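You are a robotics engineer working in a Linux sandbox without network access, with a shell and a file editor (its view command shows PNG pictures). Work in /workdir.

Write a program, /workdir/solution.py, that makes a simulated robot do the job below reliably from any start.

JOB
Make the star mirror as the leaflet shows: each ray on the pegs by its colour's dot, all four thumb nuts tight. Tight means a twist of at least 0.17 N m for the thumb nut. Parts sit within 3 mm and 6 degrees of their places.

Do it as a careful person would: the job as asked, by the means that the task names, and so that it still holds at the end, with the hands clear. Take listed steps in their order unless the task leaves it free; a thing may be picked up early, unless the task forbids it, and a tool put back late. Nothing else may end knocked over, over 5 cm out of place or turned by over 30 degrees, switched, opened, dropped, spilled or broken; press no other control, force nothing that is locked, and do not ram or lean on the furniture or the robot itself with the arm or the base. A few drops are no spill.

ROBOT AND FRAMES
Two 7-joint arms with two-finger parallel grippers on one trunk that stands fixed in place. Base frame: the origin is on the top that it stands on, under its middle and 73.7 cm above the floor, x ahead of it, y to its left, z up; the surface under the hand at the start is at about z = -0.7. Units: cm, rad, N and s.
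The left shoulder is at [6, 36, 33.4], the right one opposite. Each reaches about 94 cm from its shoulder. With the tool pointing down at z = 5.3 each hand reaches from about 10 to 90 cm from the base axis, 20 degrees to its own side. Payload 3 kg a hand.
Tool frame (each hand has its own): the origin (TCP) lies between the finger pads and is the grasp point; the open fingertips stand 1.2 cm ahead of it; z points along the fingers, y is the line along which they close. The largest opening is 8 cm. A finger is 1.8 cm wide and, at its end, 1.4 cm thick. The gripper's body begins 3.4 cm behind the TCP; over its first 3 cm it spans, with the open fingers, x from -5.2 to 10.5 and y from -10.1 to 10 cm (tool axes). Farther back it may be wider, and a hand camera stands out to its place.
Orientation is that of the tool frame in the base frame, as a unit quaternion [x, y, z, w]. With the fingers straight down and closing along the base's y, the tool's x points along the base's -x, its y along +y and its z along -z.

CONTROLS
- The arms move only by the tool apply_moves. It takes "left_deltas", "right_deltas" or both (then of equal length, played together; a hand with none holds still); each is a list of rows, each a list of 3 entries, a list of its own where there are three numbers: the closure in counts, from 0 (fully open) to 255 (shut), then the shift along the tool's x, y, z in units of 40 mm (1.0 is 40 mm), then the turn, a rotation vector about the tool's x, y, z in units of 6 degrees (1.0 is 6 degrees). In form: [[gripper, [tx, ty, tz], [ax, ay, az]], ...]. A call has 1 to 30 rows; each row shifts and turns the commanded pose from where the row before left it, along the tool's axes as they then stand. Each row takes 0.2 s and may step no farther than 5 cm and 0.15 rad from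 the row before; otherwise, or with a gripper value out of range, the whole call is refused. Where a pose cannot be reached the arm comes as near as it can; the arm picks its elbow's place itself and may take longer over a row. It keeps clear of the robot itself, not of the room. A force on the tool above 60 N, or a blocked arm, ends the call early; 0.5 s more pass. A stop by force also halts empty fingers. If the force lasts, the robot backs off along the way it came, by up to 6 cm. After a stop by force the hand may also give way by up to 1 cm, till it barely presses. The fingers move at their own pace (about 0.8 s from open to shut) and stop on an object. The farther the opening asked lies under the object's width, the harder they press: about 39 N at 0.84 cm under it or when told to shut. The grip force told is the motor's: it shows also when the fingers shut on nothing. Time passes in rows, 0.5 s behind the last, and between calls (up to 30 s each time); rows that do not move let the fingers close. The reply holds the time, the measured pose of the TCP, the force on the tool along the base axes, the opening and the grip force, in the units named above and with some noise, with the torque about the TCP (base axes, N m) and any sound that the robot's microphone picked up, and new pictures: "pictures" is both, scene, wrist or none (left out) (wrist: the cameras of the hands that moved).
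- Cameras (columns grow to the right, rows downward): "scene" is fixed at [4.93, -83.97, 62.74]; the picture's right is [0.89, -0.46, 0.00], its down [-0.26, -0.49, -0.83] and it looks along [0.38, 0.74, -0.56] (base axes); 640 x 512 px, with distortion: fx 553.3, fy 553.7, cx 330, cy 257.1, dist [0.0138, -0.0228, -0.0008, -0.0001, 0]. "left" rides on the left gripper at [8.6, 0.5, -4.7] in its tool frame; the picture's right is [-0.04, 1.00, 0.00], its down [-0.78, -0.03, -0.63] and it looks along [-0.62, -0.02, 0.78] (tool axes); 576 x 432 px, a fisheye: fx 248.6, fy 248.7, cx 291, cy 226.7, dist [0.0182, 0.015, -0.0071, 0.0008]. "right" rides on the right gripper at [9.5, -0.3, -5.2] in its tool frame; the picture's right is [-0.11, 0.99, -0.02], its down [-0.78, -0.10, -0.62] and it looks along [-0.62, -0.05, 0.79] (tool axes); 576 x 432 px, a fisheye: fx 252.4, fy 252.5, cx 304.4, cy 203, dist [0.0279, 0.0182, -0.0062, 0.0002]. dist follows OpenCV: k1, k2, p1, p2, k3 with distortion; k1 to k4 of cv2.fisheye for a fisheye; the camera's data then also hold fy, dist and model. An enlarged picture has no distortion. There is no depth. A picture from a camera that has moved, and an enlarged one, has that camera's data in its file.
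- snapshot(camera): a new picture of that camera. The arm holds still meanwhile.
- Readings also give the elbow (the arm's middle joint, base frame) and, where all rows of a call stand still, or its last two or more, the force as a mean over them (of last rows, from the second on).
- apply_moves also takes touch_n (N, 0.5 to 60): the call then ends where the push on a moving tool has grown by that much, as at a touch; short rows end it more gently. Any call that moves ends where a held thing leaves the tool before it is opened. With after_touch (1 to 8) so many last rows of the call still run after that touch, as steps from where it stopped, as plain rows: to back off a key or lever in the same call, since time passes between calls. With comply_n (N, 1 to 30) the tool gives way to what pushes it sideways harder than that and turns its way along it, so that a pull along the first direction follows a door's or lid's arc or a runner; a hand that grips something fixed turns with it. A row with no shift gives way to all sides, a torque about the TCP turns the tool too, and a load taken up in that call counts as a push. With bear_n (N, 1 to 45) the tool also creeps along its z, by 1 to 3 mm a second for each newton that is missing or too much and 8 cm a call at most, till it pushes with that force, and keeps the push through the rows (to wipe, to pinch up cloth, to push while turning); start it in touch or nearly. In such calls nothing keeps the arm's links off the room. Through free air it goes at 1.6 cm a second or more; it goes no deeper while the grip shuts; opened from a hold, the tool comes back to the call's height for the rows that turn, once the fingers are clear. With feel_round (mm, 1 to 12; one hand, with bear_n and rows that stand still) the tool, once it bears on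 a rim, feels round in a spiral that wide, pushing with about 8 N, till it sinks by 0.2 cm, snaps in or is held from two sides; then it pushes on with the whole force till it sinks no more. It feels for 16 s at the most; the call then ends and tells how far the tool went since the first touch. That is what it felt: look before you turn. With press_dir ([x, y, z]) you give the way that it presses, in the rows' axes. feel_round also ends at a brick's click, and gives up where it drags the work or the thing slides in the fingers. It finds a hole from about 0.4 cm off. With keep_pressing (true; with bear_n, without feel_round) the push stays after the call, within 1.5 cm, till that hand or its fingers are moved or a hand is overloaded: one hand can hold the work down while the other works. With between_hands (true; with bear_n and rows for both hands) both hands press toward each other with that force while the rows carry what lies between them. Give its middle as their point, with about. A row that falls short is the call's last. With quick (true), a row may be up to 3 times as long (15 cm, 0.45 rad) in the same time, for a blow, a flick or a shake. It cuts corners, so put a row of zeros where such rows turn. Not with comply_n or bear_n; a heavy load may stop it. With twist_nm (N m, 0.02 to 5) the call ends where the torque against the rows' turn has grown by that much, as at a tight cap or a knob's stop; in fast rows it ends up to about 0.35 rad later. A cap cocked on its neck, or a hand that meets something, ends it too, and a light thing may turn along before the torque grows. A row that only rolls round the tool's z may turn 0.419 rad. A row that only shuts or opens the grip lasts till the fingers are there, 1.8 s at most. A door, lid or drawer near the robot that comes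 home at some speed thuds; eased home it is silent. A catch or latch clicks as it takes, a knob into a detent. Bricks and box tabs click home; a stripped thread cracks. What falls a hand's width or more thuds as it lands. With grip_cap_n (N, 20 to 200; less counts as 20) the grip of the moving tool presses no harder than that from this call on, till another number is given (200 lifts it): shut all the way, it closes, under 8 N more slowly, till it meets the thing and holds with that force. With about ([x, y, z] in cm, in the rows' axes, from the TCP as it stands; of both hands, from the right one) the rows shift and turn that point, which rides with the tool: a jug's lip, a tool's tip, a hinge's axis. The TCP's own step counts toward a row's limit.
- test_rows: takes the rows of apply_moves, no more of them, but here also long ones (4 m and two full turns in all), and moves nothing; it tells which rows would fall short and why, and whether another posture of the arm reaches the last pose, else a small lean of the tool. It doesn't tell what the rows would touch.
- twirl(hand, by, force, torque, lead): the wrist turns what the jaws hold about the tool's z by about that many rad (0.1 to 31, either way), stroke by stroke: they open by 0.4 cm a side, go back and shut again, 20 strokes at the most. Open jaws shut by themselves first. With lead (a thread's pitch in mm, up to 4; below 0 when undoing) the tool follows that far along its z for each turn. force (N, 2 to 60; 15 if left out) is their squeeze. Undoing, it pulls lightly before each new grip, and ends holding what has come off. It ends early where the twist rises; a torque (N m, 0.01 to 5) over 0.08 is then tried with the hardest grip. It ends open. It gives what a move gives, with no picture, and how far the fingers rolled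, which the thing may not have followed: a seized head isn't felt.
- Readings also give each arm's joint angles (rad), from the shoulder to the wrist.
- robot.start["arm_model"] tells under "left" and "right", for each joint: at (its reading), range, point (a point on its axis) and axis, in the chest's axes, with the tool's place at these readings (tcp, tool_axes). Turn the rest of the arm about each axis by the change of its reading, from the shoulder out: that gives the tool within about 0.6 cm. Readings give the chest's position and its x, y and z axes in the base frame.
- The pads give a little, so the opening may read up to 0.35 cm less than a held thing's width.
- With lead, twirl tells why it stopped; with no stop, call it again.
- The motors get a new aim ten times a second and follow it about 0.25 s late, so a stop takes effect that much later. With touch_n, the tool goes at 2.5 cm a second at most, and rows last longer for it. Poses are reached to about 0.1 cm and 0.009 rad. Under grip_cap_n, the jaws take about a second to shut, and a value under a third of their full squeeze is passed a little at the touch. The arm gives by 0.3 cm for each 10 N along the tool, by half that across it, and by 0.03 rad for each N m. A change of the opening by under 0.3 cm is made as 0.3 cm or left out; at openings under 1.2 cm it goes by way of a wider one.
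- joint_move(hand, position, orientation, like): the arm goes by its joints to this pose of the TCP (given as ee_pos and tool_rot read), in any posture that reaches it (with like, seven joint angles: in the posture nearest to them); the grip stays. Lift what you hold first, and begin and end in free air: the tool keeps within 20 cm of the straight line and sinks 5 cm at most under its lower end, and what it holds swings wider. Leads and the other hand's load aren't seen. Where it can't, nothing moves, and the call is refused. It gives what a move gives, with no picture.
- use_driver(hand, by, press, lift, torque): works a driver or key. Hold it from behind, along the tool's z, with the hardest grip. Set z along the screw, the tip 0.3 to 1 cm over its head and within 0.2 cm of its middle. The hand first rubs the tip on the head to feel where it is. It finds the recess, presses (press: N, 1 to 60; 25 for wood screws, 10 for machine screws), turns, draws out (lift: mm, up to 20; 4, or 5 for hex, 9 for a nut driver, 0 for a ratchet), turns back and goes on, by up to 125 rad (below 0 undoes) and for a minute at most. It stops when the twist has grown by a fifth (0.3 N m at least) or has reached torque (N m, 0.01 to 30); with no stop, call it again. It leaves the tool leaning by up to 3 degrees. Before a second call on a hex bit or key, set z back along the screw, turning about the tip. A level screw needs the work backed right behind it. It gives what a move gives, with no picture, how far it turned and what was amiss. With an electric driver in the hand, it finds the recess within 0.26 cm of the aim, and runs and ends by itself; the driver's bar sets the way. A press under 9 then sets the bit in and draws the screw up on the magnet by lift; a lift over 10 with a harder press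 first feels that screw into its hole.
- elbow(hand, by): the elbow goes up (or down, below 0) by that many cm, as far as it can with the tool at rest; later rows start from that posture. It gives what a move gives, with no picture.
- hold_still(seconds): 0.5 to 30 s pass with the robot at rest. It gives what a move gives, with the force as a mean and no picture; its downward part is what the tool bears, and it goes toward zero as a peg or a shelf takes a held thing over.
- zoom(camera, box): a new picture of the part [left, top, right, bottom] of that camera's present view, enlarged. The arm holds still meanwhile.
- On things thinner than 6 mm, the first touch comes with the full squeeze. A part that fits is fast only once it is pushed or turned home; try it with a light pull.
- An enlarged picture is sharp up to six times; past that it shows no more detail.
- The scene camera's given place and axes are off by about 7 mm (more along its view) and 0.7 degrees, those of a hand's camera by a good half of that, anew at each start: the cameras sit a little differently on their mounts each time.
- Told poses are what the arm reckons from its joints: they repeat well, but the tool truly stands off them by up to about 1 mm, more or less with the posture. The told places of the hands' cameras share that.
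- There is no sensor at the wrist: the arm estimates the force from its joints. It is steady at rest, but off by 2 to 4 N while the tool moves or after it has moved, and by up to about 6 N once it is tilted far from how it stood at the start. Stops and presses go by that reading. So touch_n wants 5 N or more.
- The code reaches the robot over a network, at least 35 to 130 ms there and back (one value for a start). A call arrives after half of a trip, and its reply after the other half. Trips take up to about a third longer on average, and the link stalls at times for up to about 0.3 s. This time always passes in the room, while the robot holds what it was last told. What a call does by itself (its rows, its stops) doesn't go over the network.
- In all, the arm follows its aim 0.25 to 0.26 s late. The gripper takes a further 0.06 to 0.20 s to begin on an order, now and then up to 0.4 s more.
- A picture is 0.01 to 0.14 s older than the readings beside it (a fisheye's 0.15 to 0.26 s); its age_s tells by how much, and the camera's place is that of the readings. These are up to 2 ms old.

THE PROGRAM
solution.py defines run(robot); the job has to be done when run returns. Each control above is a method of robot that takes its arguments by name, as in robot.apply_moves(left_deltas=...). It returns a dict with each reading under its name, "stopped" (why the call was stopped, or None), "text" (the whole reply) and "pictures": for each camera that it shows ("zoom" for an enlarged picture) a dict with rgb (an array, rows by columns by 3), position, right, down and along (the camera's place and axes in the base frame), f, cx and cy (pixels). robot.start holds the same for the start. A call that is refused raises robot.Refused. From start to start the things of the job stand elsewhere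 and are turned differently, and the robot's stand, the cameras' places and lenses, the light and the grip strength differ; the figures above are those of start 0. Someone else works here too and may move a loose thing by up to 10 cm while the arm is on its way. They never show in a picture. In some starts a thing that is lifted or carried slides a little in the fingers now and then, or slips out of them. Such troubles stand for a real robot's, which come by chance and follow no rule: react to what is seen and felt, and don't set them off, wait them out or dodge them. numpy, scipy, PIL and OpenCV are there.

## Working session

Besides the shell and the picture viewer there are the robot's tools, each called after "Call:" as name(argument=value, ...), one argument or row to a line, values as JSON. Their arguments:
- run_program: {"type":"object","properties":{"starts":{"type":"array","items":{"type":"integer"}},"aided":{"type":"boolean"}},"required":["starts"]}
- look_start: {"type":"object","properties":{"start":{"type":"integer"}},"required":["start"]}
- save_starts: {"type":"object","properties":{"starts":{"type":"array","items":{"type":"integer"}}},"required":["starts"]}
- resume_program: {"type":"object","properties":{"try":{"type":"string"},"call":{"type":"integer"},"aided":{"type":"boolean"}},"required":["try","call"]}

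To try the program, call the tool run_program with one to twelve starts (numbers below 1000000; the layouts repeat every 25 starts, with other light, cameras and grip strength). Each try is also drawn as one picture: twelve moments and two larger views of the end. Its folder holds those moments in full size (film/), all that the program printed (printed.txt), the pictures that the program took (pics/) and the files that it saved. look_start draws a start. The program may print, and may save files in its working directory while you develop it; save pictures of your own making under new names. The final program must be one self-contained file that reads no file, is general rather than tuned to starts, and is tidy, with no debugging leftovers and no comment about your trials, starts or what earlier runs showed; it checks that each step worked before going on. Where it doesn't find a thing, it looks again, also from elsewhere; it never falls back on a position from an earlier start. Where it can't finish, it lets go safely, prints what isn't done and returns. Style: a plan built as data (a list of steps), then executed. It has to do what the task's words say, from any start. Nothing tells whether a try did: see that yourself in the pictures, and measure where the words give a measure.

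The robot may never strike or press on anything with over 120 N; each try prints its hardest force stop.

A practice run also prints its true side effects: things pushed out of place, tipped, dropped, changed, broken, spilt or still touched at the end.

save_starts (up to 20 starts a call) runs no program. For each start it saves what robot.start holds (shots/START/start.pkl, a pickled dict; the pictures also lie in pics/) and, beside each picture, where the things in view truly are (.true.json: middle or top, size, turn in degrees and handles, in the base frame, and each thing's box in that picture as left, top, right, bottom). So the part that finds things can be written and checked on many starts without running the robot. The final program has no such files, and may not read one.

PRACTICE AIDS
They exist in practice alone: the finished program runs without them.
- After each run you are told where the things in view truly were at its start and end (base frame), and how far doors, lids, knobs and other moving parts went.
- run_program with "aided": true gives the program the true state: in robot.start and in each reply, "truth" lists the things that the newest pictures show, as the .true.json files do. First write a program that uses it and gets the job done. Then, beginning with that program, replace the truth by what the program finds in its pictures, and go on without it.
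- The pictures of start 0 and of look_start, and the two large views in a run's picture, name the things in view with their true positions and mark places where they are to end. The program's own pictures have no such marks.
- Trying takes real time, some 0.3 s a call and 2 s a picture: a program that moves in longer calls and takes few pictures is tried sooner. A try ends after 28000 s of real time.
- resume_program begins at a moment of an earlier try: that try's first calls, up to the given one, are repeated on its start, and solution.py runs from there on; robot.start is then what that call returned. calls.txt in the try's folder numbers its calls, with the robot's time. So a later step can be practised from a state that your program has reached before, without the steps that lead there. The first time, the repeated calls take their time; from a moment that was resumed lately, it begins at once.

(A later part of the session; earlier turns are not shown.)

Call:
run_program(
  starts=[136,101,102,104],
)

```text
start 136: the program ran to its end; ended at 640 s after 568 calls; force stops 0; side effects: none; picture: runs/032_start136/film.png
truly, at the start (base frame, cm): forked ray middle [38.0, 41.9, 1.1], turned 161.0 degrees; forked ray middle [49.6, 30.3, 1.1], turned -10.0 degrees; forked ray middle [27.3, -2.9, 1.1], turned 178.0 degrees; forked ray middle [35.6, 34.2, 1.1], turned -9.0 degrees; forked ray middle [39.1, -14.6, 1.1], turned 160.0 degrees; forked ray middle [51.2, 38.4, 1.1], turned 161.0 degrees; forked ray middle [41.1, -5.5, 1.1], turned -20.0 degrees; forked ray middle [25.3, -11.1, 1.1], turned 3.0 degrees; hanger strap middle [54.7, 48.3, 1.1], turned -125.0 degrees; round mirror middle [16.8, -25.5, 0.7], turned 173.0 degrees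; clamp ring middle [36.8, -23.3, 1.2], turned 71.0 degrees; thumb nut middle [31.2, 47.6, 0.7], turned -125.0 degrees; thumb nut middle [35.3, 61.3, -0.1], turned -20.0 degrees; thumb nut middle [44.3, 45.0, 0.7], turned 13.0 degrees; thumb nut middle [45.4, 54.2, 0.7], turned 100.0 degrees; leaflet middle [65.3, 1.3, 13.4], turned -104.0 degrees
truly, at the end (base frame, cm): forked ray middle [46.5, 15.5, 1.2], turned 14.0 degrees; forked ray middle [49.5, 30.3, 1.1], turned -10.0 degrees; forked ray middle [39.9, 5.8, 1.2], turned -76.0 degrees; forked ray middle [43.1, 20.7, 1.3], turned 55.0 degrees; forked ray middle [41.1, 14.1, 1.6], turned 66.0 degrees; forked ray middle [51.2, 38.5, 1.1], turned 161.0 degrees; forked ray middle [30.2, 12.5, 1.2], turned -170.0 degrees; forked ray middle [25.3, -11.1, 1.1], turned 3.0 degrees; hanger strap middle [54.7, 48.3, 1.1], turned -125.0 degrees; round mirror middle [16.8, -25.6, 0.7], turned 173.0 degrees; clamp ring middle [36.8, -23.3, 1.2], turned 71.0 degrees; thumb nut middle [31.2, 47.6, 0.7], turned -125.0 degrees; thumb nut middle [35.3, 61.3, -0.1], turned -20.0 degrees; thumb nut middle [44.3, 45.0, 0.7], turned 13.0 degrees; thumb nut middle [45.3, 54.2, 0.7], turned 100.0 degrees

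start 101: the program ran to its end; ended at 701 s after 564 calls; force stops 0; side effects: sm ring was dropped, not set down; picture: runs/032_start101/film.png
truly, at the start (base frame, cm): forked ray middle [31.8, 38.3, 1.4], turned 175.0 degrees; forked ray middle [30.7, 30.4, 1.4], turned -16.0 degrees; forked ray middle [43.2, -16.8, 1.4], turned 1.0 degrees; forked ray middle [29.6, -8.3, 1.4], turned 8.0 degrees; forked ray middle [44.6, -8.3, 1.4], turned 5.0 degrees; forked ray middle [45.9, 29.1, 1.4], turned 16.0 degrees; forked ray middle [45.9, 37.7, 1.4], turned 173.0 degrees; forked ray middle [29.7, -16.8, 1.4], turned -177.0 degrees; hanger strap middle [46.8, 48.3, 1.4], turned 73.0 degrees; round mirror middle [23.3, -23.6, 1.2], turned -174.0 degrees; clamp ring middle [43.4, -26.4, 1.5], turned 81.0 degrees; thumb nut middle [29.2, 44.0, 1.1], turned 55.0 degrees; thumb nut middle [24.8, 56.4, 0.2], turned -1.0 degrees; thumb nut middle [32.8, 44.9, 1.1], turned -145.0 degrees; thumb nut middle [45.9, 55.4, 0.2], turned 134.0 degrees; leaflet middle [65.1, 10.0, 11.9], turned -92.0 degrees
truly, at the end (base frame, cm): forked ray middle [34.9, 18.7, 1.5], turned 111.0 degrees; forked ray middle [41.3, 18.4, 1.5], turned 65.0 degrees; forked ray middle [29.8, 8.0, 1.5], turned -159.0 degrees; forked ray middle [45.2, 7.1, 1.5], turned -26.0 degrees; forked ray middle [44.3, -2.6, 1.1], turned 122.0 degrees; forked ray middle [30.1, 14.4, 1.5], turned 155.0 degrees; forked ray middle [45.6, 13.6, 1.5], turned 20.0 degrees; forked ray middle [34.1, 3.2, 1.5], turned -115.0 degrees; hanger strap middle [46.4, 10.3, 1.5], turned -93.0 degrees; round mirror middle [37.7, 10.8, 2.1], turned -130.0 degrees; clamp ring middle [40.3, -8.1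, 0.7], turned 87.0 degrees; thumb nut middle [29.2, 44.0, 1.1], turned 55.0 degrees; thumb nut middle [24.8, 56.4, 0.2], turned -1.0 degrees; thumb nut middle [32.8, 44.9, 1.1], turned -145.0 degrees; thumb nut middle [45.9, 55.4, 0.2], turned 134.0 degrees

start 102: the program ran to its end; ended at 1290 s after 1031 calls; force stops 0; side effects: sm ray0 was dropped, not set down; picture: runs/032_start102/film.png
truly, at the start (base frame, cm): forked ray middle [30.7, 25.6, 1.2], turned 7.0 degrees; forked ray middle [40.9, -29.9, 1.2], turned 169.0 degrees; forked ray middle [27.0, -20.5, 1.2], turned -9.0 degrees; forked ray middle [45.3, 24.6, 1.2], turned -23.0 degrees; forked ray middle [41.5, -21.5, 1.2], turned 3.0 degrees; forked ray middle [29.6, 17.2, 1.2], turned -4.0 degrees; forked ray middle [26.8, -28.7, 1.2], turned -174.0 degrees; forked ray middle [44.0, 15.9, 1.2], turned -14.0 degrees; hanger strap middle [46.0, 33.6, 1.2], turned 101.0 degrees; round mirror middle [28.8, -43.7, 1.0], turned -169.0 degrees; clamp ring middle [40.7, -39.1, 1.3], turned -87.0 degrees; thumb nut middle [24.9, 32.4, 0.9], turned -162.0 degrees; thumb nut middle [29.0, 38.6, 0.9], turned -180.0 degrees; thumb nut middle [33.0, 34.0, 0.9], turned 108.0 degrees; thumb nut middle [41.8, 39.5, 0.9], turned -170.0 degrees; leaflet middle [63.4, -5.6, 13.2], turned -93.0 degrees
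truly, at the end (base frame, cm): forked ray middle [43.6, 0.1, 1.3], turned 17.0 degrees; forked ray middle [43.1, -6.2, 1.3], turned -29.0 degrees; forked ray middle [33.2, 5.5, 1.3], turned 107.0 degrees; forked ray middle [39.5, 5.0, 1.3], turned 63.0 degrees; forked ray middle [27.8, -4.8, 1.3], turned -163.0 degrees; forked ray middle [31.9, -9.8, 1.3], turned -118.0 degrees; forked ray middle [38.2, -10.2, 1.3], turned -73.0 degrees; forked ray middle [28.4, 1.4, 1.3], turned 152.0 degrees; hanger strap middle [44.4, -3.1, 1.3], turned -95.0 degrees; round mirror middle [35.7, -2.4, 1.9], turned 167.0 degrees; clamp ring middle [35.8, -2.3, 1.8], turned -95.0 degrees; thumb nut middle [36.1, 1.9, 2.7], turned -50.0 degrees; thumb nut middle [31.5, -2.0, 2.7], turned 39.0 degrees; thumb nut middle [35.4, -6.6, 2.7], turned 100.0 degrees; thumb nut middle [40.0, -2.7, 2.7], turned 128.0 degrees

start 104: the program ran to its end; ended at 1280 s after 1041 calls; force stops 0; side effects: sm ray3 was dropped, not set down; picture: runs/032_start104/film.png
truly, at the start (base frame, cm): forked ray middle [33.7, 22.7, 1.6], turned -5.0 degrees; forked ray middle [34.7, 30.9, 1.6], turned -14.0 degrees; forked ray middle [48.2, 21.1, 1.6], turned 5.0 degrees; forked ray middle [29.1, -13.9, 1.6], turned -24.0 degrees; forked ray middle [49.5, 29.5, 1.6], turned 159.0 degrees; forked ray middle [27.9, -22.1, 1.6], turned 168.0 degrees; forked ray middle [42.2, -23.9, 1.6], turned -1.0 degrees; forked ray middle [42.8, -15.9, 1.6], turned -8.0 degrees; hanger strap middle [51.1, 39.2, 1.6], turned -70.0 degrees; round mirror middle [27.6, -34.5, 1.5], turned -120.0 degrees; clamp ring middle [40.8, -34.0, 1.7], turned -107.0 degrees; thumb nut middle [31.2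, 39.9, 1.3], turned 88.0 degrees; thumb nut middle [36.3, 41.4, 1.3], turned -161.0 degrees; thumb nut middle [38.7, 36.0, 1.3], turned -40.0 degrees; thumb nut middle [53.1, 46.9, 0.4], turned -80.0 degrees; leaflet middle [65.2, -4.1, 13.5], turned -98.0 degrees
truly, at the end (base frame, cm): forked ray middle [30.4, 1.5, 1.7], turned -166.0 degrees; forked ray middle [42.7, 10.5, 1.7], turned 58.0 degrees; forked ray middle [46.4, 5.5, 1.7], turned 13.0 degrees; forked ray middle [31.4, 7.8, 1.7], turned 148.0 degrees; forked ray middle [36.5, 11.5, 1.7], turned 103.0 degrees; forked ray middle [34.2, -3.5, 1.7], turned -121.0 degrees; forked ray middle [40.4, -4.5, 1.7], turned -77.0 degrees; forked ray middle [45.5, -0.8, 1.7], turned -31.0 degrees; hanger strap middle [47.1, 2.2, 1.7], turned -99.0 degrees; round mirror middle [38.6, 3.5, 2.3], turned 124.0 degrees; clamp ring middle [38.5, 3.6, 2.2], turned -99.0 degrees; thumb nut middle [34.3, 4.1, 3.1], turned -36.0 degrees; thumb nut middle [39.1, 7.7, 3.1], turned -164.0 degrees; thumb nut middle [37.8, -0.7, 3.1], turned 24.0 degrees; thumb nut middle [42.7, 2.9, 3.1], turned -45.0 degrees
```

```bash
cd /workdir && ls && cat build.sh tr.sh lg.sh && ls runs | tail -8 && wc -l src/*.py && ./tr.sh runs/032* | head -80
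```

```text
__pycache__
a.png
build.sh
collect.py
data.py
dev.py
dump.py
dump2.py
e1.py
ed.py
geo.py
k.py
lg.sh
lib0.py
lib1.py
m.png
mirror.png
mont.py
nut.png
o1.txt
o2.txt
pics
prep.py
ray.png
ring.png
runs
sc.py
shots
solution.py
src
src_bak1
src_bak2
src_bak3
start0
strap.png
t1.py
t10.py
t11.py
t12.py
t13.py
t2.py
t20.py
t21.py
t22.py
t23.py
t24.py
t25.py
t26.py
t27.py
t28.py
t29.py
t3.py
t30.py
t31.py
t32.py
t33.py
t34.py
t35.py
t4.py
t5.py
t6.py
t7.py
t8.py
t9.py
top.py
tr.sh
x1.py
x2.py
x3.py
x4.py
x5.py
x6.py
#!/bin/bash
# usage: build.sh [extra files]
cat src/*.py > k.py
cat k.py "$@" > solution.py
python3 -m py_compile solution.py
#!/bin/bash
for d in "$@"; do echo "== $d $(grep -h 'END\|assembled\|Not done' $d/log.txt | cut -c1-40 | tr '\n' ' ')"; grep -n "^ *Trouble\|ODD\|FAILED\|Traceb" $d/log.txt | grep -v "ODD posture\|ODD refused" | cut -c1-200 | head -${N:-12}; done
#!/bin/bash
sed 's/\(locate #[0-9]*\) [a-z ]*<[^>]*> -> /\1 /; s/stopped in row.*the commanded */touch /; s/  */ /g' $1/log.txt | cut -c1-${2:-170}
030_start77
030_start80
030_start82
031_start111
032_start101
032_start102
032_start104
032_start136
  106 src/a_head.py
  101 src/b_kin.py
  284 src/c_body.py
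  132 src/d_shape.py
  103 src/e_kit.py
  137 src/f_vision.py
  167 src/g_find.py
  244 src/h_bench.py
  268 src/i_work.py
   63 src/j_plan.py
 1605 total
== runs/032_start101 Not done: END 685.1671595573425 701.1 
137:  ODD DROP teal ray at 157.5 0.50 <37.92 21.53 8.21 y-25.1 t0.2>
141:Trouble: the held thing left the tool
198:  ODD DROP hanger strap at 0 0.30 <46.82 36.83 8.24 y176.7 t0.2>
202:Trouble: the held thing left the tool
299:  ODD DROP clamp ring 0.50 <42.91 -10.81 8.74 y-137.8 t0.3>
303:Trouble: the held thing left the tool
315:Trouble: a finger met something beside the clamp ring
326:Trouble: a finger met something beside the clamp ring
337:Trouble: a finger met something beside the clamp ring
348:Trouble: a finger met something beside the clamp ring
359:Trouble: a finger met something beside the clamp ring
370:Trouble: a finger met something beside the clamp ring
== runs/032_start102 The star mirror is assembled and its fou END 1786.2070097923279 1290.5 
50:  ODD DROP teal ray at 22.5 1.00 <42.72 -0.02 8.16 y-160.9 t0.3>
54:Trouble: the held thing left the tool
105:  ODD DROP teal ray at 292.5 0.50 <32.90 -18.98 8.01 y109.0 t0.3>
109:Trouble: the held thing left the tool
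121:Trouble: a finger met something beside the teal ray
196:  ODD DROP pink ray at 337.5 0.70 <42.23 -13.03 8.11 y-26.3 t0.2>
200:Trouble: the held thing left the tool
212:Trouble: a finger met something beside the pink ray
258:  ODD DROP mirror 0.50 <32.25 -23.06 8.47 y-138.9 t0.1>
262:Trouble: the held thing left the tool
341:  ODD DROP clamp ring 1.00 <38.31 -5.34 8.84 y-138.5 t0.5>
345:Trouble: the held thing left the tool
== runs/032_start104 The star mirror is assembled and its fou END 1852.7462770938873 1279.8 
128:  ODD DROP pink ray at 157.5 1.00 <32.10 7.25 8.57 y149.0 t0.2>
132:Trouble: the held thing left the tool
150:  ODD DROP pink ray at 247.5 0.00 <28.69 -22.31 8.44 y-11.8 t0.3>
154:Trouble: the held thing left the tool
198:  ODD DROP hanger strap at 0 0.00 <50.80 39.09 8.43 y-159.7 t0.2>
202:Trouble: the held thing left the tool
314:  ODD DROP thumb nut at 0 0.00 <53.18 46.91 7.90 y-155.0 t0.2>
318:Trouble: the held thing left the tool
422:  ODD DROP thumb nut at 90 0.70 <39.80 27.22 9.68 y143.2 t1.4>
426:Trouble: the held thing left the tool
== runs/032_start136 Not done: END 778.9803786277771 640.0 
69:  ODD DROP pink ray at 112.5 0.50 <38.59 3.14 7.79 y99.3 t0.0>
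73:Trouble: the held thing left the tool
85:Trouble: a finger met something beside the pink ray
141:  ODD DROP teal ray at 67.5 0.50 <38.78 27.08 7.85 y-126.0 t0.2>
145:Trouble: the held thing left the tool
164:Trouble: the teal ray does not sit in the fingers as it should
176:Trouble: a finger met something beside the teal ray
204:Trouble: the teal ray slipped out of the fingers
240:Trouble: the teal ray does not go onto its seat
266:Trouble: the teal ray did not settle on its seat
290:Trouble: the teal ray did not settle on its seat
314:Trouble: the teal ray did not settle on its seat
```

```bash
cd /workdir && cat src/i_work.py src/j_plan.py
```

```text
# ---------------------------------------------------------------- handling parts

SPARE = 0.4                             # the gap between each open finger and the part
HOVER = 6.0                             # the height from which a hand comes down
LEANS = np.array([0, 10, -10, 20, -20, -25, 30, -32, 40, 46, 51, 56]) * DEG
SEATED = np.array([0.25, 0.45, 0.25])   # the largest offsets of a part that lies on its seat
GROPES = polar([0, 0, 0.15, 0.15, 0.15, 0.15], np.arange(6) * np.pi / 2)    # where a part is tried, in turn
PITCH = 0.08                            # of the studs' thread
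TIGHT, AMPLE = 0.17, 0.33               # N m: the twist asked for, and one that is surely over it


def turns(folds):
    count = min(folds, 36)
    return [flat((0, 0, 0), 2 * np.pi * k / count) for k in range(count)]


def backed(tool, by):
    return tool @ pose((0, 0, -by))


def way_down(tool):
    """The pose from which a hand comes down to a tool pose, and that pose."""
    return [shifted(tool, HOVER * np.r_[-tool[:2, 2] / 2, 1]), tool]


@dataclass
class Move:
    """How a part gets from where it lies to its seat."""
    part: Part
    hand: str
    grip: Grip
    hold: np.ndarray        # the tool's pose in the part's frame
    turn: np.ndarray        # by how much the part is turned against the seat, as its symmetry allows
    source: np.ndarray      # the tool's pose where it takes the part


class Fitter:
    """Carries out the steps of the plan."""

    def __init__(self, body, bench):
        self.body, self.bench = body, bench
        self.carrying = None
        self.failed = []        # the moves that failed since the last part was seated

    def crowding(self, part, hand, tool, width):
        """A cost for open fingers that are not level, or come near other things or a grip that failed."""
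        cost = 15 * abs(tool[2, 1])
        for move in self.failed:
            off = gap(move.source, tool)
            near = 1 - norm(off[:2]) / 1.5
            cost += 4 * max(0, near - 1.2 * norm(np.cross(move.source[:3, 1], tool[:3, 1])))
            cost += 3 * max(0, near - norm(off[3:]) / 0.5) * (move.hand == hand)
        for margin, price in ((0.1, 8), (0.5, 1)):
            x, y = np.meshgrid(np.linspace(-1, 1, 7) * (FINGER_WIDTH / 2 + margin),
                               width / 2 + np.linspace(0, 1, 7) * (SPARE + FINGER_DEPTH + margin))
            tips = apply(tool, [np.stack([x, side * y, TIP + 0 * x], -1) for side in (-1, 1)])
            for shape, frame in self.bench.solids(but=part):
                points = apply(inverse(frame), tips)
                cost += price * (shape.over[shape.cells(points)] > points[..., 2]).any()
        return cost

    def choose(self, part, seat):
        """The best hand and grip for taking a part to a seat, or None."""
        scale, target, best = self.bench.scale, self.bench.on_board(seat.frame), (np.inf, None)
        hands = sorted(HANDS, key=lambda hand: norm(part.centre - self.body.arms[hand].shoulder))
        for lean, hand, grip in itertools.product(LEANS, hands, part.kind.grips):
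            cost = grip.cost + (9 + 2.5 * part.kind.shape.radius) * abs(lean) + 1.5 * hands.index(hand)
            if cost >= best[0]:
                continue
            hold, picks = grip.tool(scale, lean), []
            for turn in turns(part.kind.folds):
                tool = part.frame @ turn @ hold
                picks.append((self.crowding(part, hand, tool, grip.width * scale)
                              + self.body.effort(hand, way_down(tool)), turn, tool))
            pick_cost, pick, source = min(picks, key=lambda p: p[0])
            if cost + pick_cost >= best[0]:
                continue
            puts = []
            for turn, tilt in itertools.product(turns(seat.folds), {0, -lean * part.kind.tipping}):
                turn = turn @ pose(abs(tilt) * part.kind.shape.radius * UP, spin(1, tilt))
                puts.append((10 * abs(tilt) + self.body.effort(hand, way_down(target @ turn @ hold)), turn))
            put_cost, put = min(puts, key=lambda p: p[0])
            if cost + pick_cost + put_cost < best[0]:
                best = cost + pick_cost + put_cost, Move(part, hand, grip, pick @ hold, put @ inverse(pick), source)
        return best[1]

    def pick(self, move):
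        body, bench, part, hand = self.body, self.bench, move.part, move.hand
        width = move.grip.width * bench.scale
        body.open_to(hand, width + 2 * SPARE)
        body.travel(hand, way_down(move.source))
        bench.revisit(hand, part, 1.2, 0.15)
        low = part.kind.shape.high[2] - move.grip.place[2] + 1.0
        for _ in range(3):
            body.settle(hand, backed(part.frame @ move.hold, low))
            if bench.revisit(hand, part, 0.6, 0) < 0.15:
                break
        tool = move.source = part.frame @ move.hold
        body.slide(hand, backed(body.settle(hand, backed(tool, low)), -low), 0.2, TOUCH)
        if -gap(tool, body.tool(hand))[2] > (move.grip.highest - move.grip.place[2]) * bench.scale:
            raise Trouble(f"a finger met something beside the {part.kind.name}")
        body.open_to(hand, 0, grip_cap_n=200)
        if abs(body.width(hand) - width + 0.1) > 0.3:
            raise Trouble(f"the fingers did not close on the {part.kind.name}")
        self.carry(move)
        body.slide(hand, way_down(body.aim[hand])[0], 1.1)

    def carry(self, move):
        self.carrying = move
        self.body.load[move.hand] = apply(inverse(move.hold), move.part.kind.shape.points[::10])

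    def check_hold(self, move):
        """Measures how the part sits in the fingers now."""
        body, hand, kind = self.body, move.hand, move.part.kind
        if body.width(hand) < 0.2:
            raise Trouble(f"the {kind.name} slipped out of the fingers")
        sighting = self.bench.sight(hand, kind, body.tool(hand) @ inverse(move.hold), 0.8, 0.2, tilts=(0.3, 0.6))
        if sighting.score < FOUND:
            raise Trouble(f"the {kind.name} does not sit in the fingers as it should")
        move.hold = inverse(sighting.frame) @ body.tool(hand)
        self.carry(move)

    def insert(self, move, seat):
        """Lowers a held part until the pegs or studs are through its holes."""
        body, bench, hand = self.body, self.bench, move.hand

        def goal():
            return bench.on_board(seat.frame) @ move.turn @ move.hold

        self.check_hold(move)
        body.travel(hand, way_down(goal()))
        caught = move.part.kind.caught * bench.scale
        for aside in GROPES:
            move.part.frame = body.tool(hand) @ inverse(move.hold)
            bench.refresh_board(hand)
            body.slide(hand, shifted(goal(), aside + (caught + 1.8) * UP))
            self.check_hold(move)
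            aim = body.settle(hand, shifted(goal(), aside + (caught + 1.8) * UP))
            room = body.fingertips(hand)[:, 2].min() - bench.board[2, 3] - seat.floor * bench.scale
            body.slide(hand, shifted(aim, -min(caught + 1.85, room) * UP), 0.15, TOUCH)
            if body.tool(hand)[2, 3] - goal()[2, 3] < caught:
                return
            body.slide(hand, shifted(goal(), HOVER * UP), 1.0)
        raise Trouble(f"the {move.part.kind.name} does not go onto its seat")

    def release(self, hand):
        """Opens the fingers a little, if they are shut, and lifts them clear of the work."""
        body = self.body
        if body.closure[hand] == 255:
            body.open_to(hand, body.width(hand) + 0.6)
        body.load[hand] = np.zeros((0, 3))
        with suppress(Trouble):
            body.rise(hand, self.bench.board[2, 3] + HOVER + 0.5)

    def confirm(self, hand, part, seat):
        """Looks at a part on the backboard and notes whether it lies on the seat."""
        self.bench.revisit(hand, part, 1.0, 0.1 * part.kind.folds)
        part.seat = seat if (self.bench.offsets(part, seat) < SEATED + (0, 0, seat.proud)).all() else None
        return part.seat is seat

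    def filled(self, seat):
        """Whether a part lies on the seat; looks if one is known to be near it."""
        bench = self.bench
        bench.survey([bench.kit[seat.kind]])
        return any(self.confirm(bench.overlook(), part, seat) for part in list(bench.parts)
                   if part.kind.name == seat.kind and bench.offsets(part, seat)[0] < 1)

    def check(self, seat):
        if not self.filled(seat):
            raise Trouble(f"the {seat.kind} is not on its seat")

    def fit(self, seat):
        """Puts a part on the seat, unless one lies there. The part found last is taken first."""
        bench = self.bench
        if self.filled(seat):
            return
        self.body.park()
        loose = [part for part in reversed(bench.parts) if not part.seat]
        self.body.clutter = [(part.centre, part.kind.shape.radius, part.top + 0.3) for part in loose]
        loose = [part for part in loose if part.kind.name == seat.kind]
        move = next(filter(None, (self.choose(part, seat) for part in loose)), None)
        if not move:
            bench.parts = [part for part in bench.parts if part not in loose]
            raise Trouble(f"no {seat.kind} is seen within reach")
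        self.failed.append(move)
        self.pick(move)
        self.insert(move, seat)
        self.carrying = None
        move.part.frame = shifted(bench.on_board(seat.frame) @ move.turn, seat.proud * UP)
        self.release(move.hand)
        bench.refresh_board(move.hand)
        if not self.confirm(move.hand, move.part, seat):
            raise Trouble(f"the {seat.kind} did not settle on its seat")
        self.failed.clear()

    def straddle(self, nut, seat):
        """Sets the open fingers of the better placed hand around a nut on its stud."""
        body, bench = self.body, self.bench

        def way(yaw):
            tool = pointing_down((*nut.centre[:2], bench.board[2, 3] + seat.floor * bench.scale + TIP), yaw)
            return way_down(tool) + [tool @ flat((0, 0, 0), roll) for roll in np.linspace(-0.5, np.pi + 0.5, 6)]

        body.park()
        hand, yaw = min(itertools.product(HANDS, np.arange(12) * np.pi / 6),
                        key=lambda option: body.effort(option[0], way(option[1])))
        body.open_to(hand, 2 * (nut.kind.shape.radius + SPARE))
        body.travel(hand, way(yaw))
        bench.refresh_board(hand)
        body.slide(hand, backed(way(yaw)[1], 2))
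        bench.revisit(hand, nut, 0.6, np.pi)
        body.slide(hand, backed(body.settle(hand, backed(way(yaw)[1], 2)), -2), 0.2, 2 * TOUCH)
        if norm(gap(way(yaw)[1], body.tool(hand))[:3]) > 0.25:
            raise Trouble("a finger met something beside the nut")
        return hand

    def wrench(self, hand):
        """Turns a nut by up to half a turn with the full grip, and tells whether it came tight.

        One reading of the twist is too noisy to go by. So it takes two ample ones in a row,
        or one over the mark while the nut's corners pry the slipping fingers apart.
        """
        body, opening = self.body, self.body.width(hand)
        body.open_to(hand, 0, grip_cap_n=200)
        widths, twists, tight = [body.width(hand)], [0.0], False
        while len(widths) <= 18 and not tight:
            body.roll(hand, 10 * DEG)
            widths.append(body.width(hand))
            twists.append(body.twist(hand))
            tight = min(twists[-2:]) > AMPLE or (widths[-1] - min(widths) > 0.08 and max(twists[-3:]) > TIGHT)
        body.open_to(hand, opening)
        body.roll(hand, -10 * DEG * (len(widths) - 1))
        return tight

    def tighten(self, seat):
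        """Runs a nut down its stud with a light grip, then turns it tight."""
        body, bench = self.body, self.bench
        if not any(part.seat is seat for part in bench.parts):
            self.fit(seat)
        nut = next(part for part in bench.parts if part.seat is seat)
        hand = self.straddle(nut, seat)
        opening = body.width(hand)
        for _ in range(int(2 * (nut.frame - bench.on_board(seat.frame))[2, 3] / PITCH)):
            body.open_to(hand, 0, grip_cap_n=20)
            body.roll(hand, np.pi)
            body.open_to(hand, opening)
            body.roll(hand, -np.pi)
        tight = any(self.wrench(hand) for _ in range(4))
        self.release(hand)
        bench.refresh_board(hand)
        bench.revisit(hand, nut, 0.8, np.pi)
        if not tight or (bench.offsets(nut, seat) > SEATED).any():
            raise Trouble("the nut is not down tight on the ring")

    def recover(self):
        """Puts back what a hand still holds, and takes both hands clear of the work."""
        body, bench, move = self.body, self.bench, self.carrying
        if move:
            if body.width(move.hand) > 0.2:
                body.rise(move.hand, bench.board[2, 3] + HOVER - 2)
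                body.travel(move.hand, way_down(move.source))
                body.slide(move.hand, move.source, 0.3, TOUCH)
            self.carrying = None
            bench.parts.remove(move.part)
        for hand in HANDS:
            self.release(hand)


# ---------------------------------------------------------------- the job

@dataclass
class Step:
    action: str             # the name of a method of Fitter
    seat: Seat
    attempts: int = 8

    def __str__(self):
        x, y = self.seat.frame[:2, 3]
        where = f" at {np.arctan2(y, x) / DEG % 360:g} degrees from the brown dot" if x or y else ""
        return f"{self.action} the {self.seat.kind}{where}"


def make_plan(colours):
    """The leaflet's steps: every other ray, the rays between them, strap, mirror, ring and nuts."""
    loose = [Seat(colours[k] + " ray", flat(polar(RAY_SEAT, RAY_ANGLES[k]), RAY_ANGLES[k]))
             for k in (0, 2, 4, 6, 1, 3, 5, 7)]
    loose += [Seat("hanger strap", flat((STRAP_PEG, 0, 0))), Seat("mirror", flat((0, 0, 0), np.pi / 4), 4, 0.0)]
    over_mirror = MIRROR_HEIGHT + 0.12
    ring = Seat("clamp ring", flat((0, 0, PLY)), 4, over_mirror)
    nuts = [Seat("thumb nut", flat(polar(STUD_CIRCLE, STUD_ANGLES[k], PLY + RING_HEIGHT)), 12, over_mirror, 0.6)
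            for k in (0, 2, 1, 3)]
    plan = [Step("fit", seat) for seat in loose]
    plan += [Step("fit", seat) for seat in loose]
    plan += [Step("fit", ring)]
    plan += [Step(action, seat) for seat in nuts for action in ("fit", "tighten")]
    return plan + [Step("check", seat, 2) for seat in loose + nuts]


def attempt(action, attempts, recover=None):
    """Runs an action until it works, with a recovery after each trouble."""
    for left in reversed(range(attempts)):
        try:
            return action()
        except Trouble as trouble:
            print(f"Trouble: {trouble}")
            if recover:
                attempt(recover, 3)
            if not left:
                raise


def run(robot):
    body = Body(robot)
    bench = Bench(body)
    fitter = Fitter(body, bench)
    plan = ["everything"]
    try:
        attempt(bench.measure, 3)
        plan = make_plan(attempt(bench.dot_colours, 3))
        attempt(bench.take_stock, 3)
        while plan:
            step = plan[0]
            attempt(lambda: getattr(fitter, step.action)(step.seat), step.attempts, fitter.recover)
            plan.pop(0)
        print("The star mirror is assembled and its four nuts are tight.")
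    except Trouble:
        print("Not done:", *plan, sep="\n  ")
    try:
        attempt(body.park, 3)
    except Trouble:
        print("The hands are lifted off the work, but not parked.")
```

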